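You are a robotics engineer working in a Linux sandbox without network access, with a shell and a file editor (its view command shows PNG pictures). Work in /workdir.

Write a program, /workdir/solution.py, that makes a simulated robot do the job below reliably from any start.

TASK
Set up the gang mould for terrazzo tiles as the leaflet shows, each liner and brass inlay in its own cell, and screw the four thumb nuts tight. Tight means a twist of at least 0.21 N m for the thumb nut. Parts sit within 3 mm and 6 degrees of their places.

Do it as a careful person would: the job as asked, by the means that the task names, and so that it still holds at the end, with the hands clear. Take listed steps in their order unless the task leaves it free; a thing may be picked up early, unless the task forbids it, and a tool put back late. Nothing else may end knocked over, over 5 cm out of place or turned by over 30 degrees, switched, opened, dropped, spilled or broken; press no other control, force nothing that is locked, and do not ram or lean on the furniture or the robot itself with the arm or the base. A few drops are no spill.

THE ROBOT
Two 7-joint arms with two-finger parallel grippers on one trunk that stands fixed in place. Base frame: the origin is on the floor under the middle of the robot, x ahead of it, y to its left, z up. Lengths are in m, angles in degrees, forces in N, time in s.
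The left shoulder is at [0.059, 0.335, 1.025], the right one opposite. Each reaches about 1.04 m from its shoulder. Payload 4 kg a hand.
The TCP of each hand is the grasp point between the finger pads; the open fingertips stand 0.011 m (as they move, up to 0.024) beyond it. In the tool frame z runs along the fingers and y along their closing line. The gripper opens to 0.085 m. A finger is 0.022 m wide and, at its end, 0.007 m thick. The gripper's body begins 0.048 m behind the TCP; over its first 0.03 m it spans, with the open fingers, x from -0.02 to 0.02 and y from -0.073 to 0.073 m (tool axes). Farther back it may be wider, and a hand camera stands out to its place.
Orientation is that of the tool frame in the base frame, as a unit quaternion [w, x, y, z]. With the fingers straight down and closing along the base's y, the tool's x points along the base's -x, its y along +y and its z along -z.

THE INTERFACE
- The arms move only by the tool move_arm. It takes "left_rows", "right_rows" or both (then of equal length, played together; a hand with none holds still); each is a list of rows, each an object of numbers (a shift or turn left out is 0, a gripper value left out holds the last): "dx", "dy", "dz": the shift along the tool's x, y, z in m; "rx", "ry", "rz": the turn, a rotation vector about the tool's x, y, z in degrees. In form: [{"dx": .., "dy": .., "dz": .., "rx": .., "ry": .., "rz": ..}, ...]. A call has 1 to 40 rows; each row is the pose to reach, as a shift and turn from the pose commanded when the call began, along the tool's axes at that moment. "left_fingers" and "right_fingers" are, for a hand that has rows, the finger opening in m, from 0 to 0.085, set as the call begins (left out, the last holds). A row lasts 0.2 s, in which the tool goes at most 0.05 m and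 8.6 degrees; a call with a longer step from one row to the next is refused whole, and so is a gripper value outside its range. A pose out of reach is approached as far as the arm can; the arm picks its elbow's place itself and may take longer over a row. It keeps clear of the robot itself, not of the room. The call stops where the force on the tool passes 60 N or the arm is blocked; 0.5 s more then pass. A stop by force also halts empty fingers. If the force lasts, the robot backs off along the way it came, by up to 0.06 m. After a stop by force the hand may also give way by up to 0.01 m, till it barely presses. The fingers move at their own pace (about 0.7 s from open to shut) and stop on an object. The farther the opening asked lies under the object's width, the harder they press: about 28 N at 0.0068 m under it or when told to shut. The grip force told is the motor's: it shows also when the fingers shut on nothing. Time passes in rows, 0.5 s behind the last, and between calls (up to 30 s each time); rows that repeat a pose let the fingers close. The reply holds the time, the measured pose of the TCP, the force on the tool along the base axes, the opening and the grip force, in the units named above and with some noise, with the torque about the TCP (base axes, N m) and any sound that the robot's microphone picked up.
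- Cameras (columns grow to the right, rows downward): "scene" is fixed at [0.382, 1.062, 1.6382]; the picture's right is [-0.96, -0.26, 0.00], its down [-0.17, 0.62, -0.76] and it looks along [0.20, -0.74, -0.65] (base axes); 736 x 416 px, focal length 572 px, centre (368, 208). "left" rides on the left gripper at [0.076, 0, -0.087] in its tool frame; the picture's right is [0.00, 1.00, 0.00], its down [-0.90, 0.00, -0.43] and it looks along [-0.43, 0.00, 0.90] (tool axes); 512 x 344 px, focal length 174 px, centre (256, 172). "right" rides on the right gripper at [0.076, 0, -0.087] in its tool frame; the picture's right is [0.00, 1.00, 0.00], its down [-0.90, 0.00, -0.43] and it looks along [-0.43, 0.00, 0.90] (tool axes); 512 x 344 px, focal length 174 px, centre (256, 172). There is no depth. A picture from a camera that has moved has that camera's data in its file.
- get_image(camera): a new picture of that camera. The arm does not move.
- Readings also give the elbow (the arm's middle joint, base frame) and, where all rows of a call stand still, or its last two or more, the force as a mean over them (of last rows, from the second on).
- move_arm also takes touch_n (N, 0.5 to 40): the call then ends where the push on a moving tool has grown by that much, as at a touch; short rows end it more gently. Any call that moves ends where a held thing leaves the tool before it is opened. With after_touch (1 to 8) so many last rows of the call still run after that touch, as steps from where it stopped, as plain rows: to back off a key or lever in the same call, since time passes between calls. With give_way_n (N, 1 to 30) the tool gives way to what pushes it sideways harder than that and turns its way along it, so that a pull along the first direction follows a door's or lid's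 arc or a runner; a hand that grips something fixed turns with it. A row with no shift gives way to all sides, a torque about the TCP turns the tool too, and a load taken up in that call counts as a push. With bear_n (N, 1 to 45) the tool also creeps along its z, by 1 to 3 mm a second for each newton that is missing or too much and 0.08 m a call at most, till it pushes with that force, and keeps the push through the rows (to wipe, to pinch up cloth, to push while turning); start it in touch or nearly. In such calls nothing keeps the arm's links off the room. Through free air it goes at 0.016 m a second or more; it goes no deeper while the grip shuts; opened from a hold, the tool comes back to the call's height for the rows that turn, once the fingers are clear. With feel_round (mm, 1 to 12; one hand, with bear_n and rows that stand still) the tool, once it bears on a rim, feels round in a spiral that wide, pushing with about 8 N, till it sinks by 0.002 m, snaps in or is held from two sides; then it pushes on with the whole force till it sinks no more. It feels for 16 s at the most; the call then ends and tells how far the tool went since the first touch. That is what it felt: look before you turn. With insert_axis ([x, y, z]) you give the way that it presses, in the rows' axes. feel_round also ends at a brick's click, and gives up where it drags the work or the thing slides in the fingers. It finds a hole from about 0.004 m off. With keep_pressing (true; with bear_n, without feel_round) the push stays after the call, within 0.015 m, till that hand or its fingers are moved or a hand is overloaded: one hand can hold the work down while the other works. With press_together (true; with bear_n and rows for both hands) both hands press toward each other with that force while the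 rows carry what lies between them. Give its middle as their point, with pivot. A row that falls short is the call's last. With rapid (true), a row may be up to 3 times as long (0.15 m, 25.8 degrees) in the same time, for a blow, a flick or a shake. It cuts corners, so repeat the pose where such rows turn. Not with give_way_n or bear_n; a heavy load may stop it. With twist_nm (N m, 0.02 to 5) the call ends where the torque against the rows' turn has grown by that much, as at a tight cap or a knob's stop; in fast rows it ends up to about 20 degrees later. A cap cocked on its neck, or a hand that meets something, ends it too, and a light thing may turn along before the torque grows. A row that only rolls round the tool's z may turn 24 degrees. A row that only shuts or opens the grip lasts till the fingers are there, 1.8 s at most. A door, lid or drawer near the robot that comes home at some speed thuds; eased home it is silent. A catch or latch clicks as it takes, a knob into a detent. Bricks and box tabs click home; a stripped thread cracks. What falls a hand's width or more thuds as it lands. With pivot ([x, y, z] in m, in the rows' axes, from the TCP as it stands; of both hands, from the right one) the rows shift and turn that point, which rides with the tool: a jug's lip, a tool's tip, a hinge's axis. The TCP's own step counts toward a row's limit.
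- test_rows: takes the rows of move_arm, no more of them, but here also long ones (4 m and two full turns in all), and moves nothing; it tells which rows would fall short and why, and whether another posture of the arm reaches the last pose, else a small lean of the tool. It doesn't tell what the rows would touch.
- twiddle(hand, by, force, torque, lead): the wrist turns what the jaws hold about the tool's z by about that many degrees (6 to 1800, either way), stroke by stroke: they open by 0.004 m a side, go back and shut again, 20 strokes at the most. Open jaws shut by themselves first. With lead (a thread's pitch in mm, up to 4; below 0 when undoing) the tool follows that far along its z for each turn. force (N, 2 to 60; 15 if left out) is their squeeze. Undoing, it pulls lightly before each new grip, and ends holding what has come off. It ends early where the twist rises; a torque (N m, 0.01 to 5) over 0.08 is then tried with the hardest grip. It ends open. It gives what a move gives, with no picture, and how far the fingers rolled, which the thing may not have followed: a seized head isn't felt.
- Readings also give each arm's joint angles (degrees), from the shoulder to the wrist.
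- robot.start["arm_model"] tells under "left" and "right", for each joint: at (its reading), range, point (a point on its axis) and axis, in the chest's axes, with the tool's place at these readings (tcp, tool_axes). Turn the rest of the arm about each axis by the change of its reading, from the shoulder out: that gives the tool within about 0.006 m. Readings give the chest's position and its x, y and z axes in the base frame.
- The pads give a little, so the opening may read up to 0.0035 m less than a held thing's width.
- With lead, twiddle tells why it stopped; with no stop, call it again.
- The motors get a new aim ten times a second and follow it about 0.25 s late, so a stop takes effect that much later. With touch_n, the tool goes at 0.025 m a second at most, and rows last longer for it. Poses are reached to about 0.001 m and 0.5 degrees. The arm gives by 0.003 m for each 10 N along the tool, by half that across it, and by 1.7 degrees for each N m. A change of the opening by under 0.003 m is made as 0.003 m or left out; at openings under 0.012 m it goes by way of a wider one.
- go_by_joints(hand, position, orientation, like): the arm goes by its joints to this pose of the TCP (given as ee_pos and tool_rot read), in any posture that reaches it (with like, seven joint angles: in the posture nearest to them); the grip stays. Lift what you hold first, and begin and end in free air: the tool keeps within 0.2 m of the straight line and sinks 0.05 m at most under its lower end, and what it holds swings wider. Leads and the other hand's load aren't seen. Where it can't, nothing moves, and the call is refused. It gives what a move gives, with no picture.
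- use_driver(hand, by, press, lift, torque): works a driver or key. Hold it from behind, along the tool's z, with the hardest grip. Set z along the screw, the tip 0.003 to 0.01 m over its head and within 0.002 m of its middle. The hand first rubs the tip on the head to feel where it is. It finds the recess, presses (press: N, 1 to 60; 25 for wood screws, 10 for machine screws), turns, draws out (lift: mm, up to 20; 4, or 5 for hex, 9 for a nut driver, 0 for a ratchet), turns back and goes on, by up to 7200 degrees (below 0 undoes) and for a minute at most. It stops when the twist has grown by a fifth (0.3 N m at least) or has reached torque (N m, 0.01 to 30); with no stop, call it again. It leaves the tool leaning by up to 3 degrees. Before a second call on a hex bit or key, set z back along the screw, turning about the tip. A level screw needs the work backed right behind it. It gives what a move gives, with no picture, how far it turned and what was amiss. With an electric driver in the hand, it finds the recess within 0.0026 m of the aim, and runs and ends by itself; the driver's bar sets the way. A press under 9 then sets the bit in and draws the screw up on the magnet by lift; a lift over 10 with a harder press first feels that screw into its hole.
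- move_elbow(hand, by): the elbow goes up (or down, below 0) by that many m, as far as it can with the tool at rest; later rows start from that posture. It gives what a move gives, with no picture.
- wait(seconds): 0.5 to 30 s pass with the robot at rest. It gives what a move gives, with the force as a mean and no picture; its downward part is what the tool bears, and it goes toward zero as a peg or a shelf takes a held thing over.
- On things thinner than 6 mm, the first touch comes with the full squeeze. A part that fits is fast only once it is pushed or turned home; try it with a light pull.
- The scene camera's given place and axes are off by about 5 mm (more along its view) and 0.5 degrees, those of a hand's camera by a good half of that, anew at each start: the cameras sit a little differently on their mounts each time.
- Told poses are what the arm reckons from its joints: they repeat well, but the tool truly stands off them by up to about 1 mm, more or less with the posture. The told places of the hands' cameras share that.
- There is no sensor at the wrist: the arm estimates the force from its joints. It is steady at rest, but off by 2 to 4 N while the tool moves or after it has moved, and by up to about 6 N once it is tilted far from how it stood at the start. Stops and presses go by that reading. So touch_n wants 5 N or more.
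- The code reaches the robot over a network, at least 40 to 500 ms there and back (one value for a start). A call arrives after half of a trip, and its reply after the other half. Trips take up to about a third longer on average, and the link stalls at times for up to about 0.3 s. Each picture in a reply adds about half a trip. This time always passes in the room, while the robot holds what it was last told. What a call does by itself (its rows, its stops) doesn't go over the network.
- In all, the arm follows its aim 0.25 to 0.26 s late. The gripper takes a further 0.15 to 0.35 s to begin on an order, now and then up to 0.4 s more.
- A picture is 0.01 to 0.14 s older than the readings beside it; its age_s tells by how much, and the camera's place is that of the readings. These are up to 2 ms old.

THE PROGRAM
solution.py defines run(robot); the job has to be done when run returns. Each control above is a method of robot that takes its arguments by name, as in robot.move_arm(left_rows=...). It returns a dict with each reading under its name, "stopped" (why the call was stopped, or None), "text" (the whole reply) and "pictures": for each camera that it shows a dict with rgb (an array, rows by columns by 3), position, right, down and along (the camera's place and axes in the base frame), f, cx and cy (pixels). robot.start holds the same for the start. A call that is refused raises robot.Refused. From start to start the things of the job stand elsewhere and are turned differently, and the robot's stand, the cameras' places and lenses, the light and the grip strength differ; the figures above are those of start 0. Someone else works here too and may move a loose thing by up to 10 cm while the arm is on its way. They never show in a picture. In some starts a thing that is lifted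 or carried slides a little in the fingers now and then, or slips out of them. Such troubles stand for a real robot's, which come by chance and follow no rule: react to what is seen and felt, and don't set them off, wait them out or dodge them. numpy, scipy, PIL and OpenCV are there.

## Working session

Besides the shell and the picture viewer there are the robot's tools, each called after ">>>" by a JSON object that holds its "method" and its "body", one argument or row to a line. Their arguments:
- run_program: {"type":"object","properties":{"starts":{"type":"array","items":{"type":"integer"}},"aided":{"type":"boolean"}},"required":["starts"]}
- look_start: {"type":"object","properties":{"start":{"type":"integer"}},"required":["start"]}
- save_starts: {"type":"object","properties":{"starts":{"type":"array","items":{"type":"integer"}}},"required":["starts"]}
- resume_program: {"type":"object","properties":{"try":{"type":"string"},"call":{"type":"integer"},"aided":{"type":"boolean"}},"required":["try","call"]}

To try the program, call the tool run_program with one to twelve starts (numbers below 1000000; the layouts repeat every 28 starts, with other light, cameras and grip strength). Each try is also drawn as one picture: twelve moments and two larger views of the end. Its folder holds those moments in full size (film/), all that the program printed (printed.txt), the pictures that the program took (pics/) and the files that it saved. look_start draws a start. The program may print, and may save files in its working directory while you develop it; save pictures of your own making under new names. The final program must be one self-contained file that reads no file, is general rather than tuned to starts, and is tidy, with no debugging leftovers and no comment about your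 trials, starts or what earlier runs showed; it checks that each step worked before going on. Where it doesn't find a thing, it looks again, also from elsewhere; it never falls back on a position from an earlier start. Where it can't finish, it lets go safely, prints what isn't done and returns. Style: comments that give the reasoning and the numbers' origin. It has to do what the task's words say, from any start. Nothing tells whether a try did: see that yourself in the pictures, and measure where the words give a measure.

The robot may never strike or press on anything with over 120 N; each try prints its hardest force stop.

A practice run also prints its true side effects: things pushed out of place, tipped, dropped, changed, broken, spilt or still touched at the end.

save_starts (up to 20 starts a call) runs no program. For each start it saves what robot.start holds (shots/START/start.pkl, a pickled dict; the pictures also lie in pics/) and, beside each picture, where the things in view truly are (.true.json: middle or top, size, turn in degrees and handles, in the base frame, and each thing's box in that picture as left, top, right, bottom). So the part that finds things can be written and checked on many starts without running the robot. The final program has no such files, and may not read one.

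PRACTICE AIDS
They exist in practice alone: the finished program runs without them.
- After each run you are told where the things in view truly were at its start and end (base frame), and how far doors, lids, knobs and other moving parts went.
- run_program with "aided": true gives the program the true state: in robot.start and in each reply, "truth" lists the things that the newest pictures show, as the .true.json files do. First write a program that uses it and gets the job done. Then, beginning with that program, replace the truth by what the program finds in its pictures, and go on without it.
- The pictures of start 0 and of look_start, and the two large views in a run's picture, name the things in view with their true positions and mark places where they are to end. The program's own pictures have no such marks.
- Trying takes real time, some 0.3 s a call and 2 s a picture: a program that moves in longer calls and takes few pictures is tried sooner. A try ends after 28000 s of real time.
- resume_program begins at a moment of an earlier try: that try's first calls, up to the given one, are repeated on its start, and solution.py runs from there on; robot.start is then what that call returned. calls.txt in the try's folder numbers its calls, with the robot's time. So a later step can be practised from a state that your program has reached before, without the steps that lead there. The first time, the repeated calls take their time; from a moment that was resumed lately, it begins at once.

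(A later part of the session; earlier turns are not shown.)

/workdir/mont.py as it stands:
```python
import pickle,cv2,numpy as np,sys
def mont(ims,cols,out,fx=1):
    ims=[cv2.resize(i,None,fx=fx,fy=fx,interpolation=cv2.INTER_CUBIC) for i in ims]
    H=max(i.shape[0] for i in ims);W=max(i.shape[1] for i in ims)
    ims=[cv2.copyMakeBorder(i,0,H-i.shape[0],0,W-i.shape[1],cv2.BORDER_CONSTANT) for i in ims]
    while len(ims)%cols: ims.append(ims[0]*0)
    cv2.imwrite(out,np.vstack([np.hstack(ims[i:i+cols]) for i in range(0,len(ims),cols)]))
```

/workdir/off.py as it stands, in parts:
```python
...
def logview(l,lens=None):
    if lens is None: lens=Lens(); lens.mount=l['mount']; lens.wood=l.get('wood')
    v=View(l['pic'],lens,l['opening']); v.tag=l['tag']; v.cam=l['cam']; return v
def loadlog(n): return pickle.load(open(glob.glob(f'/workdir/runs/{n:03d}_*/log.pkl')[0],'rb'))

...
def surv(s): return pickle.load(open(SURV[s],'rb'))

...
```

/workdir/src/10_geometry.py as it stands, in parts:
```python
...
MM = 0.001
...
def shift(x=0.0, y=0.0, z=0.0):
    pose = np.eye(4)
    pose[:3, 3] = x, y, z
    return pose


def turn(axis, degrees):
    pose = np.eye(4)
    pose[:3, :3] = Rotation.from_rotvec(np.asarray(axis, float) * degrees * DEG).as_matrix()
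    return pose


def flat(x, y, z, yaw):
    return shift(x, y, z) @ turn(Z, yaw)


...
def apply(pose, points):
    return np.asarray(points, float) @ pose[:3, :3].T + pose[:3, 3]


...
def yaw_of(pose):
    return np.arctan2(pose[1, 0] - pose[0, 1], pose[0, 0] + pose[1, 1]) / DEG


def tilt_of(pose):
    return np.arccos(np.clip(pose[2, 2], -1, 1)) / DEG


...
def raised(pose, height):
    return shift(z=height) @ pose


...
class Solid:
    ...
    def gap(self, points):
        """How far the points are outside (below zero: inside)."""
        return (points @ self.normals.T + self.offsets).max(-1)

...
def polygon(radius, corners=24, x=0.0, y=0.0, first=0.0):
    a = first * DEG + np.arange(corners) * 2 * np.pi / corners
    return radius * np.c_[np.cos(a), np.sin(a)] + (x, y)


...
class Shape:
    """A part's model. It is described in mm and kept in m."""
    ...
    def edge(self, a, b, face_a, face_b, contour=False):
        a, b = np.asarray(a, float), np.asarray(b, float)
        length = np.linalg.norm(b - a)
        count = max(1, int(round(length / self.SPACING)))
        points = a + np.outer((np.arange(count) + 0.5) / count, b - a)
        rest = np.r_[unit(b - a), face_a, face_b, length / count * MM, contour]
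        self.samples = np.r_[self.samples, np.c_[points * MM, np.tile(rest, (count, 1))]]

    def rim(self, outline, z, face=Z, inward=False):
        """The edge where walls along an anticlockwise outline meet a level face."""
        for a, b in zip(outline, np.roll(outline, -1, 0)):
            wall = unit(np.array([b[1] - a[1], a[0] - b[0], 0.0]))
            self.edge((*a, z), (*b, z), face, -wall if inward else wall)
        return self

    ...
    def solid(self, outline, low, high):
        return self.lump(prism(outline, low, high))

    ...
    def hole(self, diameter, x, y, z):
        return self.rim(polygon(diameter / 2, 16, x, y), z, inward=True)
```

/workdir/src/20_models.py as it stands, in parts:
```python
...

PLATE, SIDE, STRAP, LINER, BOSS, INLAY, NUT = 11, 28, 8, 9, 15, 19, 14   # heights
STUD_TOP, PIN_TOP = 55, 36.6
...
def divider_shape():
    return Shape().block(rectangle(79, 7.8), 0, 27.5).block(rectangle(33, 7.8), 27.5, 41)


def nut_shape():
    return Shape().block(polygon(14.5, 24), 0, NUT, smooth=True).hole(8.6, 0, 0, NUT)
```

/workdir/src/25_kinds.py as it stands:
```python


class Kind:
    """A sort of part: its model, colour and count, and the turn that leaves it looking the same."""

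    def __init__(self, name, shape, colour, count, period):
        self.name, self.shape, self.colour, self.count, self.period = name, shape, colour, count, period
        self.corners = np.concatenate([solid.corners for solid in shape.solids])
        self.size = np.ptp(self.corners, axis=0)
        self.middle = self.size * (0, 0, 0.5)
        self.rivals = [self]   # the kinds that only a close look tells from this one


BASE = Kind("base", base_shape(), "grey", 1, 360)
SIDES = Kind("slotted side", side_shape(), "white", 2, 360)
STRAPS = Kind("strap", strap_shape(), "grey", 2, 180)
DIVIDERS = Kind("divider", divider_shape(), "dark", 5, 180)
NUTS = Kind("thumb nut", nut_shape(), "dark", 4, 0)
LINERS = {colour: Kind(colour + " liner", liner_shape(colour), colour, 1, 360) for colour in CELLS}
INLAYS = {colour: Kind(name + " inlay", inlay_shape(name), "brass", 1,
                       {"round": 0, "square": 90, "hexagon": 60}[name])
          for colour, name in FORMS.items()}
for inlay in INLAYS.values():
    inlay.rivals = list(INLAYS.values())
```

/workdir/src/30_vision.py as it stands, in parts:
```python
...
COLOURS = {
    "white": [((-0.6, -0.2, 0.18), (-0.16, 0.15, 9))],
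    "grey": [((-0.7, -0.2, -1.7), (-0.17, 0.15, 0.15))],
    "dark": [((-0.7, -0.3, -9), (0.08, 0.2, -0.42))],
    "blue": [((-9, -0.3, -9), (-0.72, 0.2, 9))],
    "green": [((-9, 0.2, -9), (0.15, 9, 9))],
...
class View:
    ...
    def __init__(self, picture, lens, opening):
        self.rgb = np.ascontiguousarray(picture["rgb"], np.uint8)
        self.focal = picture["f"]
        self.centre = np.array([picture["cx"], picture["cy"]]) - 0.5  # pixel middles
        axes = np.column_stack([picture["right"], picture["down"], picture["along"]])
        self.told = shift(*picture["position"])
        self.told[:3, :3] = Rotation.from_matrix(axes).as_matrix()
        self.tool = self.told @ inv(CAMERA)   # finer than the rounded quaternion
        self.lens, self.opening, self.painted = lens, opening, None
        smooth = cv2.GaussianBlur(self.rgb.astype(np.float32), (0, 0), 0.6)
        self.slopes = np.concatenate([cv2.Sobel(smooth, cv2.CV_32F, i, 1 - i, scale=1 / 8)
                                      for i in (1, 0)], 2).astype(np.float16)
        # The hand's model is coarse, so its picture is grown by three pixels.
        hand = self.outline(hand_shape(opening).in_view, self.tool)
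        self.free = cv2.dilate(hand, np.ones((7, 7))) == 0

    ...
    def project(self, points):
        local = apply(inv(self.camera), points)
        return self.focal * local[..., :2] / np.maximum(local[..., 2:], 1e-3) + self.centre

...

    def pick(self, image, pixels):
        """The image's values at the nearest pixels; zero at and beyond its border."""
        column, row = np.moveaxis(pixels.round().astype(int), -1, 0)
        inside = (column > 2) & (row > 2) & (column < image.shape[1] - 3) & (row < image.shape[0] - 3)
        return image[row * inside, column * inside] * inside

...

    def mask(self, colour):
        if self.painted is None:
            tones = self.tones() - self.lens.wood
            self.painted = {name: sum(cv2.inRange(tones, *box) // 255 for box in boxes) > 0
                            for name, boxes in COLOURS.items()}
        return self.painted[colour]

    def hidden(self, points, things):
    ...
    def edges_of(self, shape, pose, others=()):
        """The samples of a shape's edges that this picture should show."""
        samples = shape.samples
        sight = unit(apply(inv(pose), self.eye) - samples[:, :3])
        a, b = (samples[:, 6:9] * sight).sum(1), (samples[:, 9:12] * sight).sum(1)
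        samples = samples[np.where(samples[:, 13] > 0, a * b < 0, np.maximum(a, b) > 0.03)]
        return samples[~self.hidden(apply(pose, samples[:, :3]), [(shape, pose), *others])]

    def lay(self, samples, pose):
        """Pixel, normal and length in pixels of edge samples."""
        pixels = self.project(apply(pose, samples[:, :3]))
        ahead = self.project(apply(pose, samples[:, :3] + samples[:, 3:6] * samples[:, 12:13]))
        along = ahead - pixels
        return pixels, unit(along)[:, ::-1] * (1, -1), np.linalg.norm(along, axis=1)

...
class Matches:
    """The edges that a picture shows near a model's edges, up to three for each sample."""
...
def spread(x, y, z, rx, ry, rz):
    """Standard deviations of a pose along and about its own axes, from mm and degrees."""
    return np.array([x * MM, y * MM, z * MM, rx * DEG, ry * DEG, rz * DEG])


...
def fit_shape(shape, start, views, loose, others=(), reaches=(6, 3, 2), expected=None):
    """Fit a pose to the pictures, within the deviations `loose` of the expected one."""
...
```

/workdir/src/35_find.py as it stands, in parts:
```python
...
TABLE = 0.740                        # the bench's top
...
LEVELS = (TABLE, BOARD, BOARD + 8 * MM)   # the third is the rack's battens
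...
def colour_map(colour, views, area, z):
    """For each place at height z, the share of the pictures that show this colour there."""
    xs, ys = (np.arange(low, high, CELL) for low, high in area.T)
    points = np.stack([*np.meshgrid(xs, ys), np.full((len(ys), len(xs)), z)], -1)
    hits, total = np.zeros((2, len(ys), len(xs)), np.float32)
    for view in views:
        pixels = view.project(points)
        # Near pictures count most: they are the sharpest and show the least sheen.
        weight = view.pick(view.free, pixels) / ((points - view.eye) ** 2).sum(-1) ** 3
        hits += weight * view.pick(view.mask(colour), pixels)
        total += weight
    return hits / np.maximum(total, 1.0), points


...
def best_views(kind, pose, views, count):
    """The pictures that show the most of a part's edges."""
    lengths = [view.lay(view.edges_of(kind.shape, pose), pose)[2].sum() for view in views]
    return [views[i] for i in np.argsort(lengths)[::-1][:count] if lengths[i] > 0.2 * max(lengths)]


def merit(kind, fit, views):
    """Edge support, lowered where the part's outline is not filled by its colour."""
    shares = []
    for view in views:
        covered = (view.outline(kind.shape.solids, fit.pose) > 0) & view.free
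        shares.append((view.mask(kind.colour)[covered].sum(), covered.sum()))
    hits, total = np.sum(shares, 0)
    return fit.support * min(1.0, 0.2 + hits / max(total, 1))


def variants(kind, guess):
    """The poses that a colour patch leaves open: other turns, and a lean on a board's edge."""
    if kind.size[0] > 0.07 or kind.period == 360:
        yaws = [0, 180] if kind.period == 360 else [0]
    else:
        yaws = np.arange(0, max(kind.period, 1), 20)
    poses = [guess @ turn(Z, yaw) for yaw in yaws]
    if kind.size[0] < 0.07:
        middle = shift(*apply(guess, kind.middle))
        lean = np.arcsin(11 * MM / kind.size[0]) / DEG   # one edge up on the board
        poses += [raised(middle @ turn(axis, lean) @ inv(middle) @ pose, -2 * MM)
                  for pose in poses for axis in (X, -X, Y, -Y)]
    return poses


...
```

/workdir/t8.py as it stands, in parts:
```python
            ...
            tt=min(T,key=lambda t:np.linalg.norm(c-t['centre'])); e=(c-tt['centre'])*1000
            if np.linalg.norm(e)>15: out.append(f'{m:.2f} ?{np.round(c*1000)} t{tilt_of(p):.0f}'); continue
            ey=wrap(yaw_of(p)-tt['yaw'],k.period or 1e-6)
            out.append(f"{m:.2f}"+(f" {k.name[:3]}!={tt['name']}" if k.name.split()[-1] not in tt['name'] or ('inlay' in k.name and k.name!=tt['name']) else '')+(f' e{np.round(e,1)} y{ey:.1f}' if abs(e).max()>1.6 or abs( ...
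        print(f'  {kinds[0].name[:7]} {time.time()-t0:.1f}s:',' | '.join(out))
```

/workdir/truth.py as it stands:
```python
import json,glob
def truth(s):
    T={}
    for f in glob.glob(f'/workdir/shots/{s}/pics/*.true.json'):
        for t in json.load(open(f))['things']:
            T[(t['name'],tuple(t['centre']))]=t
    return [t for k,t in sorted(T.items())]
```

View /workdir/v/a.png

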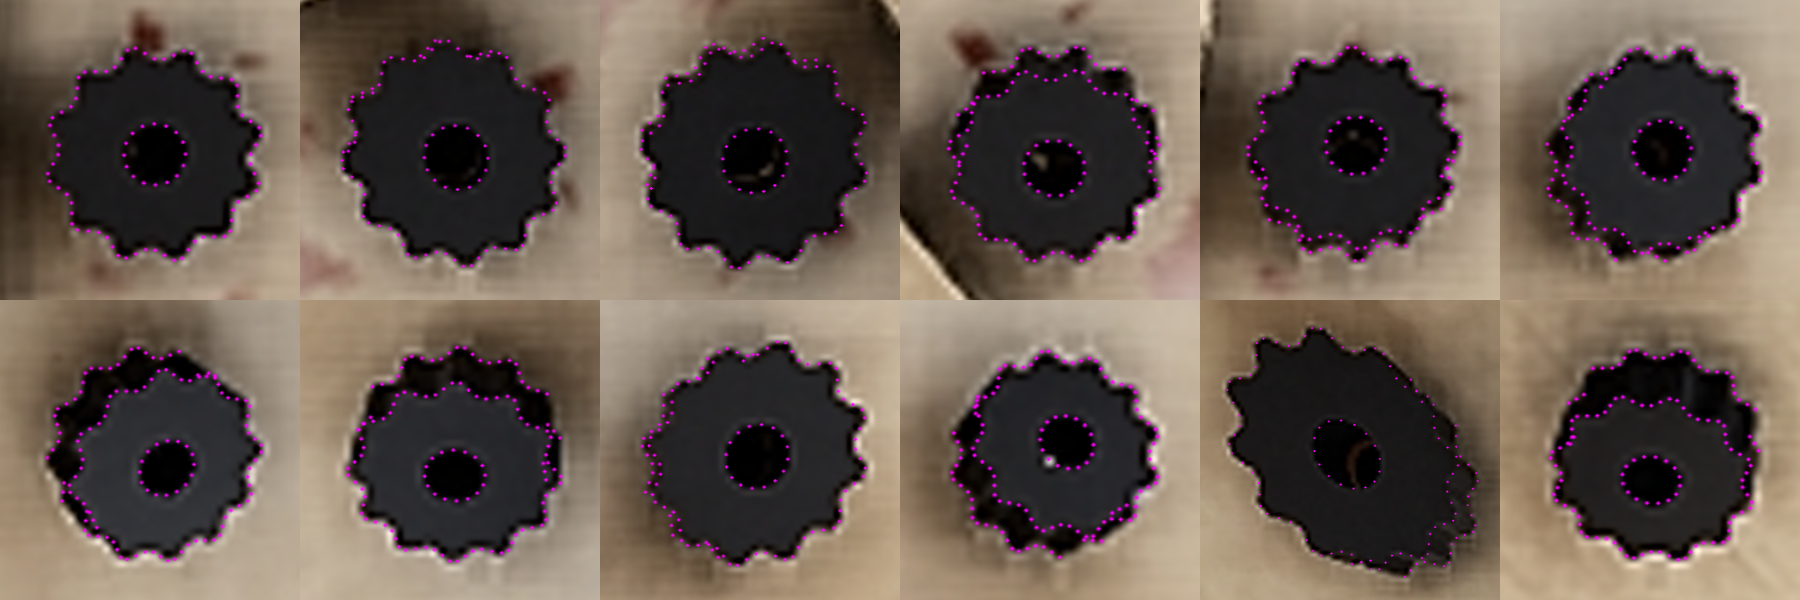

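```bash
cd /workdir; python3 - <<'EOF'
p='/workdir/src/20_models.py'; s=open(p).read()
a=s.index('def nut_shape')
s=s[:a]+'''def nut_shape():
    """A star of twelve teeth on a low hub."""
    teeth, gaps = polygon(15.7, 12), polygon(13.2, 12, first=15)
    star = np.stack([teeth, gaps], 1).reshape(-1, 2)
    shape = Shape().rim(star, NUT).rim(star, 2.7, -Z).hole(8.8, 0, 0, NUT)
    return shape.solid(gaps, 0, NUT)
'''
s=s.replace("11, 28, 8, 9, 15, 19, 14 ","11, 28, 8, 9, 15, 19, 13.6 ")
open(p,'w').write(s)
p='/workdir/src/25_kinds.py'; s=open(p).read()
s=s.replace('divider_shape(), "dark"','divider_shape(), "grey"').replace('"dark", 4, 0)','"dark", 4, 30)')
s=s.replace('''        self.corners = np.concatenate([solid.corners for solid in shape.solids])
''','''        self.corners = np.concatenate([solid.corners for solid in shape.solids])
        # Points scattered through the body: each must show the part's colour.
        scatter = np.random.default_rng(0).uniform(self.corners.min(0), self.corners.max(0), (900, 3))
        inside = np.min([solid.gap(scatter) for solid in shape.solids], 0) < -1.0 * MM
        self.body = scatter[inside][:40]
''')
open(p,'w').write(s)
p='/workdir/src/30_vision.py'; s=open(p).read()
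s=s.replace('''    "dark": [((-0.7, -0.3, -9), (0.08, 0.2, -0.42))],''','''    "dark": [((-0.7, -0.3, -9), (-0.15, 0.2, -0.42)), ((-0.7, -0.3, -9), (0.15, 0.2, -1.2))],''')
s=s.replace("self.lens, self.opening, self.painted = lens, opening, None","self.lens, self.opening = lens, opening")
s=s.replace('''    def mask(self, colour):
        if self.painted is None:
            tones = self.tones() - self.lens.wood
            self.painted = {name: sum(cv2.inRange(tones, *box) // 255 for box in boxes) > 0
                            for name, boxes in COLOURS.items()}
        return self.painted[colour]
''','''    @functools.cached_property
    def masks(self):
        tones = self.tones() - self.lens.wood
        return {name: sum(cv2.inRange(tones, *box) // 255 for box in boxes) > 0
                for name, boxes in COLOURS.items()}

    @functools.cached_property
    def ridges(self):
        """For eight directions: how clear an edge runs within about a pixel, from 0 to 255."""
        slopes, layers = self.slopes.astype(np.float32), []
        grid = np.stack(np.meshgrid(*map(np.arange, self.free.shape[::-1])), -1).astype(np.float32)
        normals = polygon(1, 16)[:8].astype(np.float32)
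        steep = [np.linalg.norm(slopes[..., :3] * x + slopes[..., 3:] * y, axis=-1) for x, y in normals]
        for i, across in enumerate(steep):
            ahead, behind = (cv2.remap(across, grid + s * normals[i], None, cv2.INTER_LINEAR)
                             for s in (1, -1))
            peak = (across >= np.maximum(ahead, behind)) & (across > 1.5 * steep[i - 4])
            clear = peak * (across > Matches.FAINT) * across / (across + Matches.CLEAR)
            layers.append(0.5 * cv2.dilate(clear, np.ones((3, 3))) + cv2.blur(clear, (3, 3)))
        return (np.clip(layers, 0, 1) * 255).astype(np.uint8) * self.free
''')
s=s.replace('''    def pick(self, image, pixels):''','''    def pick(self, image, pixels, *layer):''')
s=s.replace('''        inside = (column > 2) & (row > 2) & (column < image.shape[1] - 3) & (row < image.shape[0] - 3)
        return image[row * inside, column * inside] * inside''','''        height, width = self.free.shape
        inside = (column > 2) & (row > 2) & (column < width - 3) & (row < height - 3)
        return image[(*layer, row * inside, column * inside)] * inside''')
open(p,'w').write(s)
p='/workdir/src/35_find.py'; s=open(p).read()
s=s.replace("view.mask(colour)","view.masks[colour]").replace("view.mask(kind.colour)","view.masks[kind.colour]")
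a=s.index('def variants')
s=s[:a]+'''def attitudes(kind, guess):
    """The ways in which a part may lie at a guessed place: (pose, possible heights)."""
    long = kind.size[0] > 0.1
    if kind.period < 180:
        yaws = np.arange(0, max(kind.period, 1), 10)
    else:
        yaws = [flip + off * (1.5 if long else 4) for flip in range(0, kind.period, 180)
                for off in range(-2, 3)]
    levels = [TABLE] if kind is BASE else LEVELS[::2] if long else LEVELS[:2]
    middle = apply(guess, kind.middle)
    for yaw in yaws:
        level = flat(*middle[:2], 0, yaw_of(guess) + yaw)
        yield level, levels
        # A small part may lean, with its low edge on the bench and its foot on a board's edge.
        if kind.size[0] < 0.07:
            for axis, lean in itertools.product((X, -X, Y, -Y), (13,) if kind.size[0] > 0.04 else (17, 26)):
                pose = shift(*middle[:2]) @ turn(axis, lean) @ shift(*-kind.middle) @ turn(Z, yaw_of(level))
                yield raised(pose, -apply(pose, kind.corners)[:, 2].min()), [TABLE]


def sweep(kind, pose, heights, views, others):
    """The best of all small shifts of a pose, by the edges and the colour under the model."""
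    steps = np.arange(-9, 10, 1.5) * MM
    offsets = np.array(list(itertools.product(steps, steps, heights)))
    edges, colour, lengths = 0.0, 0.0, 1e-6
    middle = raised(pose, np.mean(heights))
    for view in views:
        samples = view.edges_of(kind.shape, middle, others)
        pixels, normals, length = view.lay(samples, middle)
        if not len(samples):
            continue
        some = np.linspace(0, len(samples) - 1, 150 if kind.size[0] > 0.1 else 70).astype(int)
        layer = np.round(np.arctan2(normals[some, 1], normals[some, 0]) / np.pi * 8).astype(int) % 8
        points = np.r_[apply(pose, samples[some, :3]), apply(pose, kind.body)]
        pixels = view.project(points + offsets[:, None])
        edges += length.sum() * view.pick(view.ridges, pixels[:, :len(some)], layer).mean(1) / 255
        free = view.pick(view.free, pixels[:, len(some):])
        hits = view.pick(view.masks[kind.colour], pixels[:, len(some):]) * free
        colour += length.sum() * hits.sum(1) / np.maximum(free.sum(1), 1)
        lengths += length.sum()
    score = np.zeros(len(offsets)) + edges / lengths * (0.3 + colour / lengths)
    return score.max(), shift(*offsets[score.argmax()]) @ pose


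def leeway(kind, pose, far=3.0):
    """How freely a fit may move a part: one that lies flat stays flat and on its level."""
    tilt = 6 if tilt_of(pose) > 2 else 0.05
    return spread(far, far, 1.5, tilt, tilt, 2 * far if kind.period else 0.01)


def identify(kinds, guess, views, others):
    """The best of these kinds at a guessed place: its merit, the kind and its pose."""
    views = best_views(kinds[0], guess, views, 3)
    if not views:
        return 0.0, kinds[0], guess
    rough = [(*sweep(kind, pose, heights, views[:2], others), kind)
             for kind in kinds for pose, heights in attitudes(kind, guess)]
    rough.sort(key=lambda entry: -entry[0])
    level = [entry for entry in rough if tilt_of(entry[1]) < 1]
    leaning = [entry for entry in rough if tilt_of(entry[1]) > 1]
    fine = []
    for _, pose, kind in level[:4] + leaning[:3]:
        fit = fit_shape(kind.shape, pose, views, leeway(kind, pose), others, (3, 2, 1.5))
        # A leaning fit has more freedom to match by chance, so it has to be clearly better.
        doubt = 1.0 if tilt_of(pose) < 1 else 0.93 if tilt_of(fit.pose) > 8 else 0.0
        fine.append((merit(kind, fit, views) * doubt, kind, fit.pose))
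    return max(fine, key=lambda entry: entry[0])
'''
open(p,'w').write(s)
EOF
OMP_NUM_THREADS=1 python3 t8.py 0 3
```

```text
   left [753.18 24.79 740.76] yaw -88.79 tilt 0.08 [-1.35 -3.27  2.59 -0.13  0.15 -0.11]
   right [752.92 25.02 740.38] yaw -89.09 tilt 0.06 [-0.17  1.81  0.4  -0.14 -0.32  0.21]
0 base [([0.754, 0.025, 0.767], -89.0)] 1.8
  slotted 2.1s: 0.62 e[-1.2 -0.8  1.7] y-0.0 | 0.58 e[ 0.6 -0.4  1.8] y-0.0 | [x 0.34] | [x 0.15]
  strap 2.1s: 0.63 | 0.58 e[-0.8 -1.1  1.8] y-0.1 | [x 0.13] | [x 0.11]
  red lin 0.6s: 0.54 t14/13
  blue li 0.7s: 0.56 | [x 0.16]
  green l 0.5s: 0.62 e[-1.4  0.5 -1.9] y0.2
  yellow  0.5s: 0.56 ?[590.  83. 757.] t0
  divider 1.0s: 0.53 | 0.47 | 0.43 | 0.40 | 0.35 | [x 0.24] | [x 0.17]
  round i 2.4s: 0.67 | 0.59 e[-0.6  1.2  1.7] y1.5 t23/22 | 0.54 | [x 0.28] | [x 0.15]
  thumb n 1.0s: 0.58 ?[ 723. -404.  750.] t0 | 0.57 ?[ 760. -474.  749.] t0 | 0.57 ?[ 683. -340.  759.] t0 | 0.51 ?[ 536. -359.  754.] t38 | [x 0.18] | [x 0.15]
   left [740.32 -56.53 739.84] yaw -92.06 tilt 0.07 [ 2.31  0.76 -2.17  0.06 -0.64 -0.05]
   right [739.58 -55.87 740.66] yaw -91.88 tilt 0.06 [-0.45  0.1  -2.73 -0.21  0.13  0.13]
3 base [([0.74, -0.057, 0.767], -92.0)] 1.6
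  slotted 2.1s: 0.58 | 0.57 | [x 0.12] | [x 0.10]
  strap 1.8s: 0.57 | 0.51 | [x 0.19] | [x 0.15]
  red lin 0.5s: 0.47 e[ 0.1  2.  -0.4] y-0.1
  blue li 1.1s: 0.53 | [x 0.14] | [x 0.08]
  green l 0.7s: 0.49 e[-0.   1.8 -0.4] y-0.3
  yellow  0.5s: 0.42 ?[590. -17. 759.] t0
  divider 0.9s: 0.43 | 0.37 e[-0.3  1.7  0.1] y-0.3 | 0.36 | 0.30 e[-0.8  2.  -2. ] y-0.1 | 0.28 e[-0.6  1.8 -0.1] y-0.2 | [x 0.25] | [x 0.11]
  round i 2.3s: 0.50 e[ 1.1  0.6 -2.1] y-0.0 t9/0 | 0.44 | 0.42 e[ 0.5  1.8 -0.7] y2.1 t24/18 | [x 0.12] | [x 0.10]
  thumb n 0.9s: 0.45 ?[ 698. -414.  758.] t0 | 0.41 ?[ 686. -563.  749.] t0 | 0.40 ?[ 768. -467.  757.] t0 | 0.25 ?[ 536. -474.  753.] t34 | [x 0.19] | [x 0.16]
```

```bash
cd /workdir; python3 - <<'EOF'
p='/workdir/src/35_find.py'; s=open(p).read()
s=s.replace("""            for axis, lean in itertools.product((X, -X, Y, -Y), (13,) if kind.size[0] > 0.04 else (17, 26)):
""","""            leans = (13,) if kind.size[0] > 0.04 else (19, 32)
            for axis, lean in itertools.product((X, -X, Y, -Y), leans):
""").replace("tilt_of(fit.pose) > 8 ","tilt_of(fit.pose) > 10 ")
open(p,'w').write(s)
EOF
sed -i 's/abs(e).max()>1.6 or abs(ey)>2/abs(e).max()>2.5 or abs(ey)>2.5/; s/ ?{np.round(c\*1000)} t/ ?{np.round(c[2]*1000)} t/' t8.py
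(OMP_NUM_THREADS=1 python3 t8.py 1 2 7 11 > /tmp/a.txt &  OMP_NUM_THREADS=1 python3 t8.py 13 14 19 22 > /tmp/b.txt; wait); cat /tmp/a.txt /tmp/b.txt | sed 's/ [0-9.]*s:/:/' | awk '/liner|lin|green|blue|yellow/{printf "%s;",$0;next}1'
```

```text
   left [745.78 13.95 740.43] yaw -89.28 tilt 0.03 [-2.18  0.69 -1.7  -0.23  0.08 -0.11]
   right [745.18 13.55 739.40] yaw -89.18 tilt 0.11 [-0.59 -0.77 -2.08 -0.44  0.41 -0.01]
1 base [([0.745, 0.014, 0.767], -89.0)] 1.9
  slotted: 0.67 | 0.65 | [x 0.37] | [x 0.13]
  strap: 0.62 | 0.59 | [x 0.17] | [x 0.12]
  red lin: 0.52;  blue li: 0.54 | [x 0.13] | [x 0.13];  green l: 0.50 | [x 0.04];  yellow : ;  divider: 0.42 | 0.41 | 0.37 | 0.35 | 0.32 | [x 0.19] | [x 0.16]
  round i: 0.58 | 0.50 | 0.49 | [x 0.24] | [x 0.11]
  thumb n: 0.52 ?749.0 t0 | 0.45 ?750.0 t0 | 0.41 ?749.0 t0 | 0.36 ?752.0 t42 | [x 0.17] | [x 0.16]
   left [747.47 0.59 740.66] yaw -95.08 tilt 0.13 [ 1.88  0.51  2.12 -0.17 -0.    0.05]
   right [747.94 1.63 739.95] yaw -95.50 tilt 0.03 [-0.15 -2.11  0.53 -0.53 -0.27  0.57]
2 base [([0.747, 0.001, 0.767], -95.0)] 1.9
  slotted: 0.69 | 0.64 | [x 0.14] | [x 0.11]
  strap: 0.62 | 0.60 | [x 0.20] | [x 0.14]
  red lin: 0.51;  blue li: 0.61 | [x 0.15] | [x 0.13];  green l: 0.45;  yellow : 0.48 ?757.0 t0;  divider: 0.42 | 0.34 | 0.34 e[ 0.4 -0.4 -7.3] y1.2 | 0.24 e[-3.  -0.8 -9.1] y0.6 | 0.23 e[-2.   0.7 -0.8] y-2.6 | [x 0.21] | [x 0.09]
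  round i: 0.47 t29/25 | 0.46 | 0.42 | [x 0.25] | [x 0.13]
  thumb n: 0.45 ?758.0 t0 | 0.40 ?747.0 t0 | 0.39 ?757.0 t0 | 0.39 ?748.0 t0 | [x 0.20] | [x 0.19]
   left [753.90 145.30 739.79] yaw -89.23 tilt 0.10 [ 1.82  0.13  3.18 -0.07 -0.67  0.04]
   right [753.19 144.51 739.59] yaw -89.16 tilt 0.09 [ 1.74  1.54 -5.15  0.25 -0.04 -0.23]
7 base [([0.754, 0.145, 0.767], -89.0)] 1.9
  slotted: 0.58 | 0.57 | [x 0.26] | [x 0.15]
  strap: 0.57 | 0.54 | [x 0.12] | [x 0.12]
  red lin: 0.50 t13/13;  blue li: 0.48 | [x 0.15] | [x 0.14];  green l: 0.49 e[-3.3 -1.6 -6.2] y-0.1;  yellow : 0.32 ?755.0 t13;  divider: 0.42 | 0.42 | 0.39 e[ 0.3 -1.8 -2.6] y-0.0 | 0.36 e[-0.  -1.5 -2.5] y-0.0 | 0.29 | [x 0.09] | [x 0.06]
  round i: 0.52 | 0.50 t29/24 | 0.43 e[ 0.2 -3.3 -5.7] y-0.1 | [x 0.15] | [x 0.12]
  thumb n: 0.53 ?746.0 t0 | 0.51 ?755.0 t0 | 0.45 ?746.0 t0 | 0.39 ?751.0 t42 | [x 0.17] | [x 0.17]
   left [745.09 44.52 741.09] yaw -89.91 tilt 0.09 [ 2.83  1.72 -3.87 -0.3   0.08 -0.33]
   right [745.78 44.67 741.16] yaw -89.55 tilt 0.09 [ 0.25  0.12  3.63  0.15  0.47 -0.62]
11 base [([0.745, 0.045, 0.767], -90.0)] 1.8
  slotted: 0.64 | 0.64 | [x 0.20] | [x 0.17]
  strap: 0.75 | 0.67 | [x 0.16] | [x 0.15]
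  red lin: 0.49;  blue li: 0.59 | [x 0.17] | [x 0.15];  green l: 0.46;  yellow : 0.65 ?757.0 t0;  divider: 0.50 | 0.44 | 0.41 | 0.40 | 0.34 | [x 0.16] | [x 0.11]
  round i: 0.59 | 0.54 e[1.6 2.7 1.2] y0.5 | 0.50 | [x 0.46] | [x 0.26]
  thumb n: 0.66 ?752.0 t38 | 0.50 ?749.0 t0 | 0.49 ?758.0 t0 | 0.45 ?757.0 t0 | [x 0.41] | [x 0.15]
   left [745.82 -26.08 740.59] yaw -89.74 tilt 0.07 [ 2.29  1.66 -0.59 -0.63  0.21 -0.19]
   right [747.75 -27.26 739.67] yaw -89.63 tilt 0.20 [-0.79  0.96 -1.62  0.6  -0.27 -0.17]
13 base [([0.748, -0.025, 0.767], -90.0)] 1.8
  slotted: 0.62 | 0.61 e[-1.7 -2.1  3.1] y0.4 | [x 0.12] | [x 0.08]
  strap: 0.58 e[-1.7 -2.3  2.6] y0.4 | 0.47 | [x 0.21] | [x 0.18]
  red lin: 0.48;  blue li: 0.48 | [x 0.15] | [x 0.11];  green l: 0.53 e[ 0.4 -2.  -3.4] y0.1;  yellow : 0.55 ?758.0 t0;  divider: 0.39 e[ 0.  -2.7 -2.5] y-0.2 | 0.38 e[ 0.9 -3.6 -6.2] y0.3 | 0.36 e[ 0.7 -2.9 -3.3] y-0.0 | 0.34 e[ 0.4 -2.4 -3.3] y-0.3 | 0.33 e[-0.3 -3.7 -6.2] y-0.1 | [x 0.23] | [x 0.10]
  round i: 0.47 t24/24 | 0.47 e[ 1.7 -3.5 -6.8] y0.7 | 0.21 ?755.0 t23 | [x 0.18] | [x 0.09]
  thumb n: 0.50 ?745.0 t0 | 0.48 ?745.0 t0 | 0.48 ?745.0 t0 | 0.46 ?744.0 t0 | [x 0.19] | [x 0.16]
   left [745.63 24.22 741.11] yaw -91.21 tilt 0.01 [-1.98 -1.03  2.56 -0.17  0.21 -0.22]
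   right [744.93 24.40 738.40] yaw -91.83 tilt 0.07 [-1.8  -1.68 -0.18 -0.35 -0.52  0.51]
14 base [([0.746, 0.024, 0.767], -91.0)] 1.8
  slotted: 0.65 | 0.58 | [x 0.40] | [x 0.12]
  strap: 0.65 | 0.55 | [x 0.18] | [x 0.11]
  red lin: 0.53;  blue li: 0.53 | [x 0.18] | [x 0.11];  green l: 0.48 e[-3.5  2.4 -7.7] y-0.6;  yellow : ;  divider: 0.50 | 0.43 | 0.43 | 0.35 | 0.32 | [x 0.24] | [x 0.19]
  round i: 0.54 | 0.54 t16/18 | 0.50 | [x 0.14] | [x 0.12]
  thumb n: 0.49 ?748.0 t0 | 0.46 ?747.0 t0 | 0.46 ?747.0 t0 | 0.39 ?757.0 t0 | [x 0.20] | [x 0.16]
   left [743.83 -73.03 740.04] yaw -91.63 tilt 0.04 [-1.13  0.41 -1.28  0.01  0.   -0.04]
   right [744.16 -75.30 740.75] yaw -92.24 tilt 0.07 [ 1.72 -2.45  1.09 -0.1  -0.61  0.32]
19 base [([0.743, -0.074, 0.767], -92.0)] 1.7
  slotted: 0.71 | 0.65 | [x 0.26] | [x 0.13]
  strap: 0.57 | 0.52 | [x 0.13] | [x 0.08]
  red lin: 0.56;  blue li: 0.58 t13/13 | [x 0.12] | [x 0.11];  green l: 0.53;  yellow : 0.50 ?756.0 t0;  divider: 0.43 | 0.36 | 0.35 | 0.30 | 0.26 | [x 0.20] | [x 0.12]
  round i: 0.48 e[ 0.8 -2.6 -0.7] y0.0 | 0.47 t22/22 | 0.44 | [x 0.25] | [x 0.13]
  thumb n: 0.47 ?758.0 t0 | 0.45 ?748.0 t0 | 0.40 ?758.0 t0 | 0.40 ?753.0 t41 | [x 0.21] | [x 0.14]
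   left [746.11 48.24 739.96] yaw -92.29 tilt 0.08 [-1.16 -1.91  2.25  0.1  -0.24 -0.37]
   right [746.48 48.94 740.00] yaw -92.55 tilt 0.07 [ 2.84  0.33  3.95 -0.29 -0.51  0.25]
22 base [([0.746, 0.049, 0.767], -92.0)] 1.9
  slotted: 0.63 | 0.59 | [x 0.32] | [x 0.15]
  strap: 0.66 | 0.63 | [x 0.15] | [x 0.06]
  red lin: 0.44 e[1.6 0.2 2.6] y-0.6;  blue li: 0.51 t16/15 | [x 0.16] | [x 0.15];  green l: 0.57 e[ 0.1 -0.5 -3.4] y-0.0;  yellow : 0.56 ?755.0 t0;  divider: 0.52 | 0.49 | 0.47 | 0.42 | 0.36 | [x 0.22] | [x 0.10]
  round i: 0.59 | 0.55 t18/17 | 0.50 | [x 0.29] | [x 0.13]
  thumb n: 0.55 ?757.0 t0 | 0.55 ?749.0 t0 | 0.54 ?747.0 t0 | 0.51 ?748.0 t0 | [x 0.18] | [x 0.17]
```

```bash
cd /workdir; python3 - <<'EOF'
from off import *
L=loadlog(7); ims=[]
for l in [surv(3)[8],surv(1)[0],L[22],L[23],L[24],L[49]]:
    v=logview(l); im=v.rgb[165:290,156:356,::-1]; im=((im/255.)**0.5*255).astype(np.uint8)
    ims.append(cv2.resize(im,None,fx=4.5,fy=4.5,interpolation=cv2.INTER_CUBIC)); print(l['opening'])
mont(ims,2,'v/a.png')
EOF
```

```text
0.0851
0.0851
0.0504
0.0304
0.0104
0.0076
```

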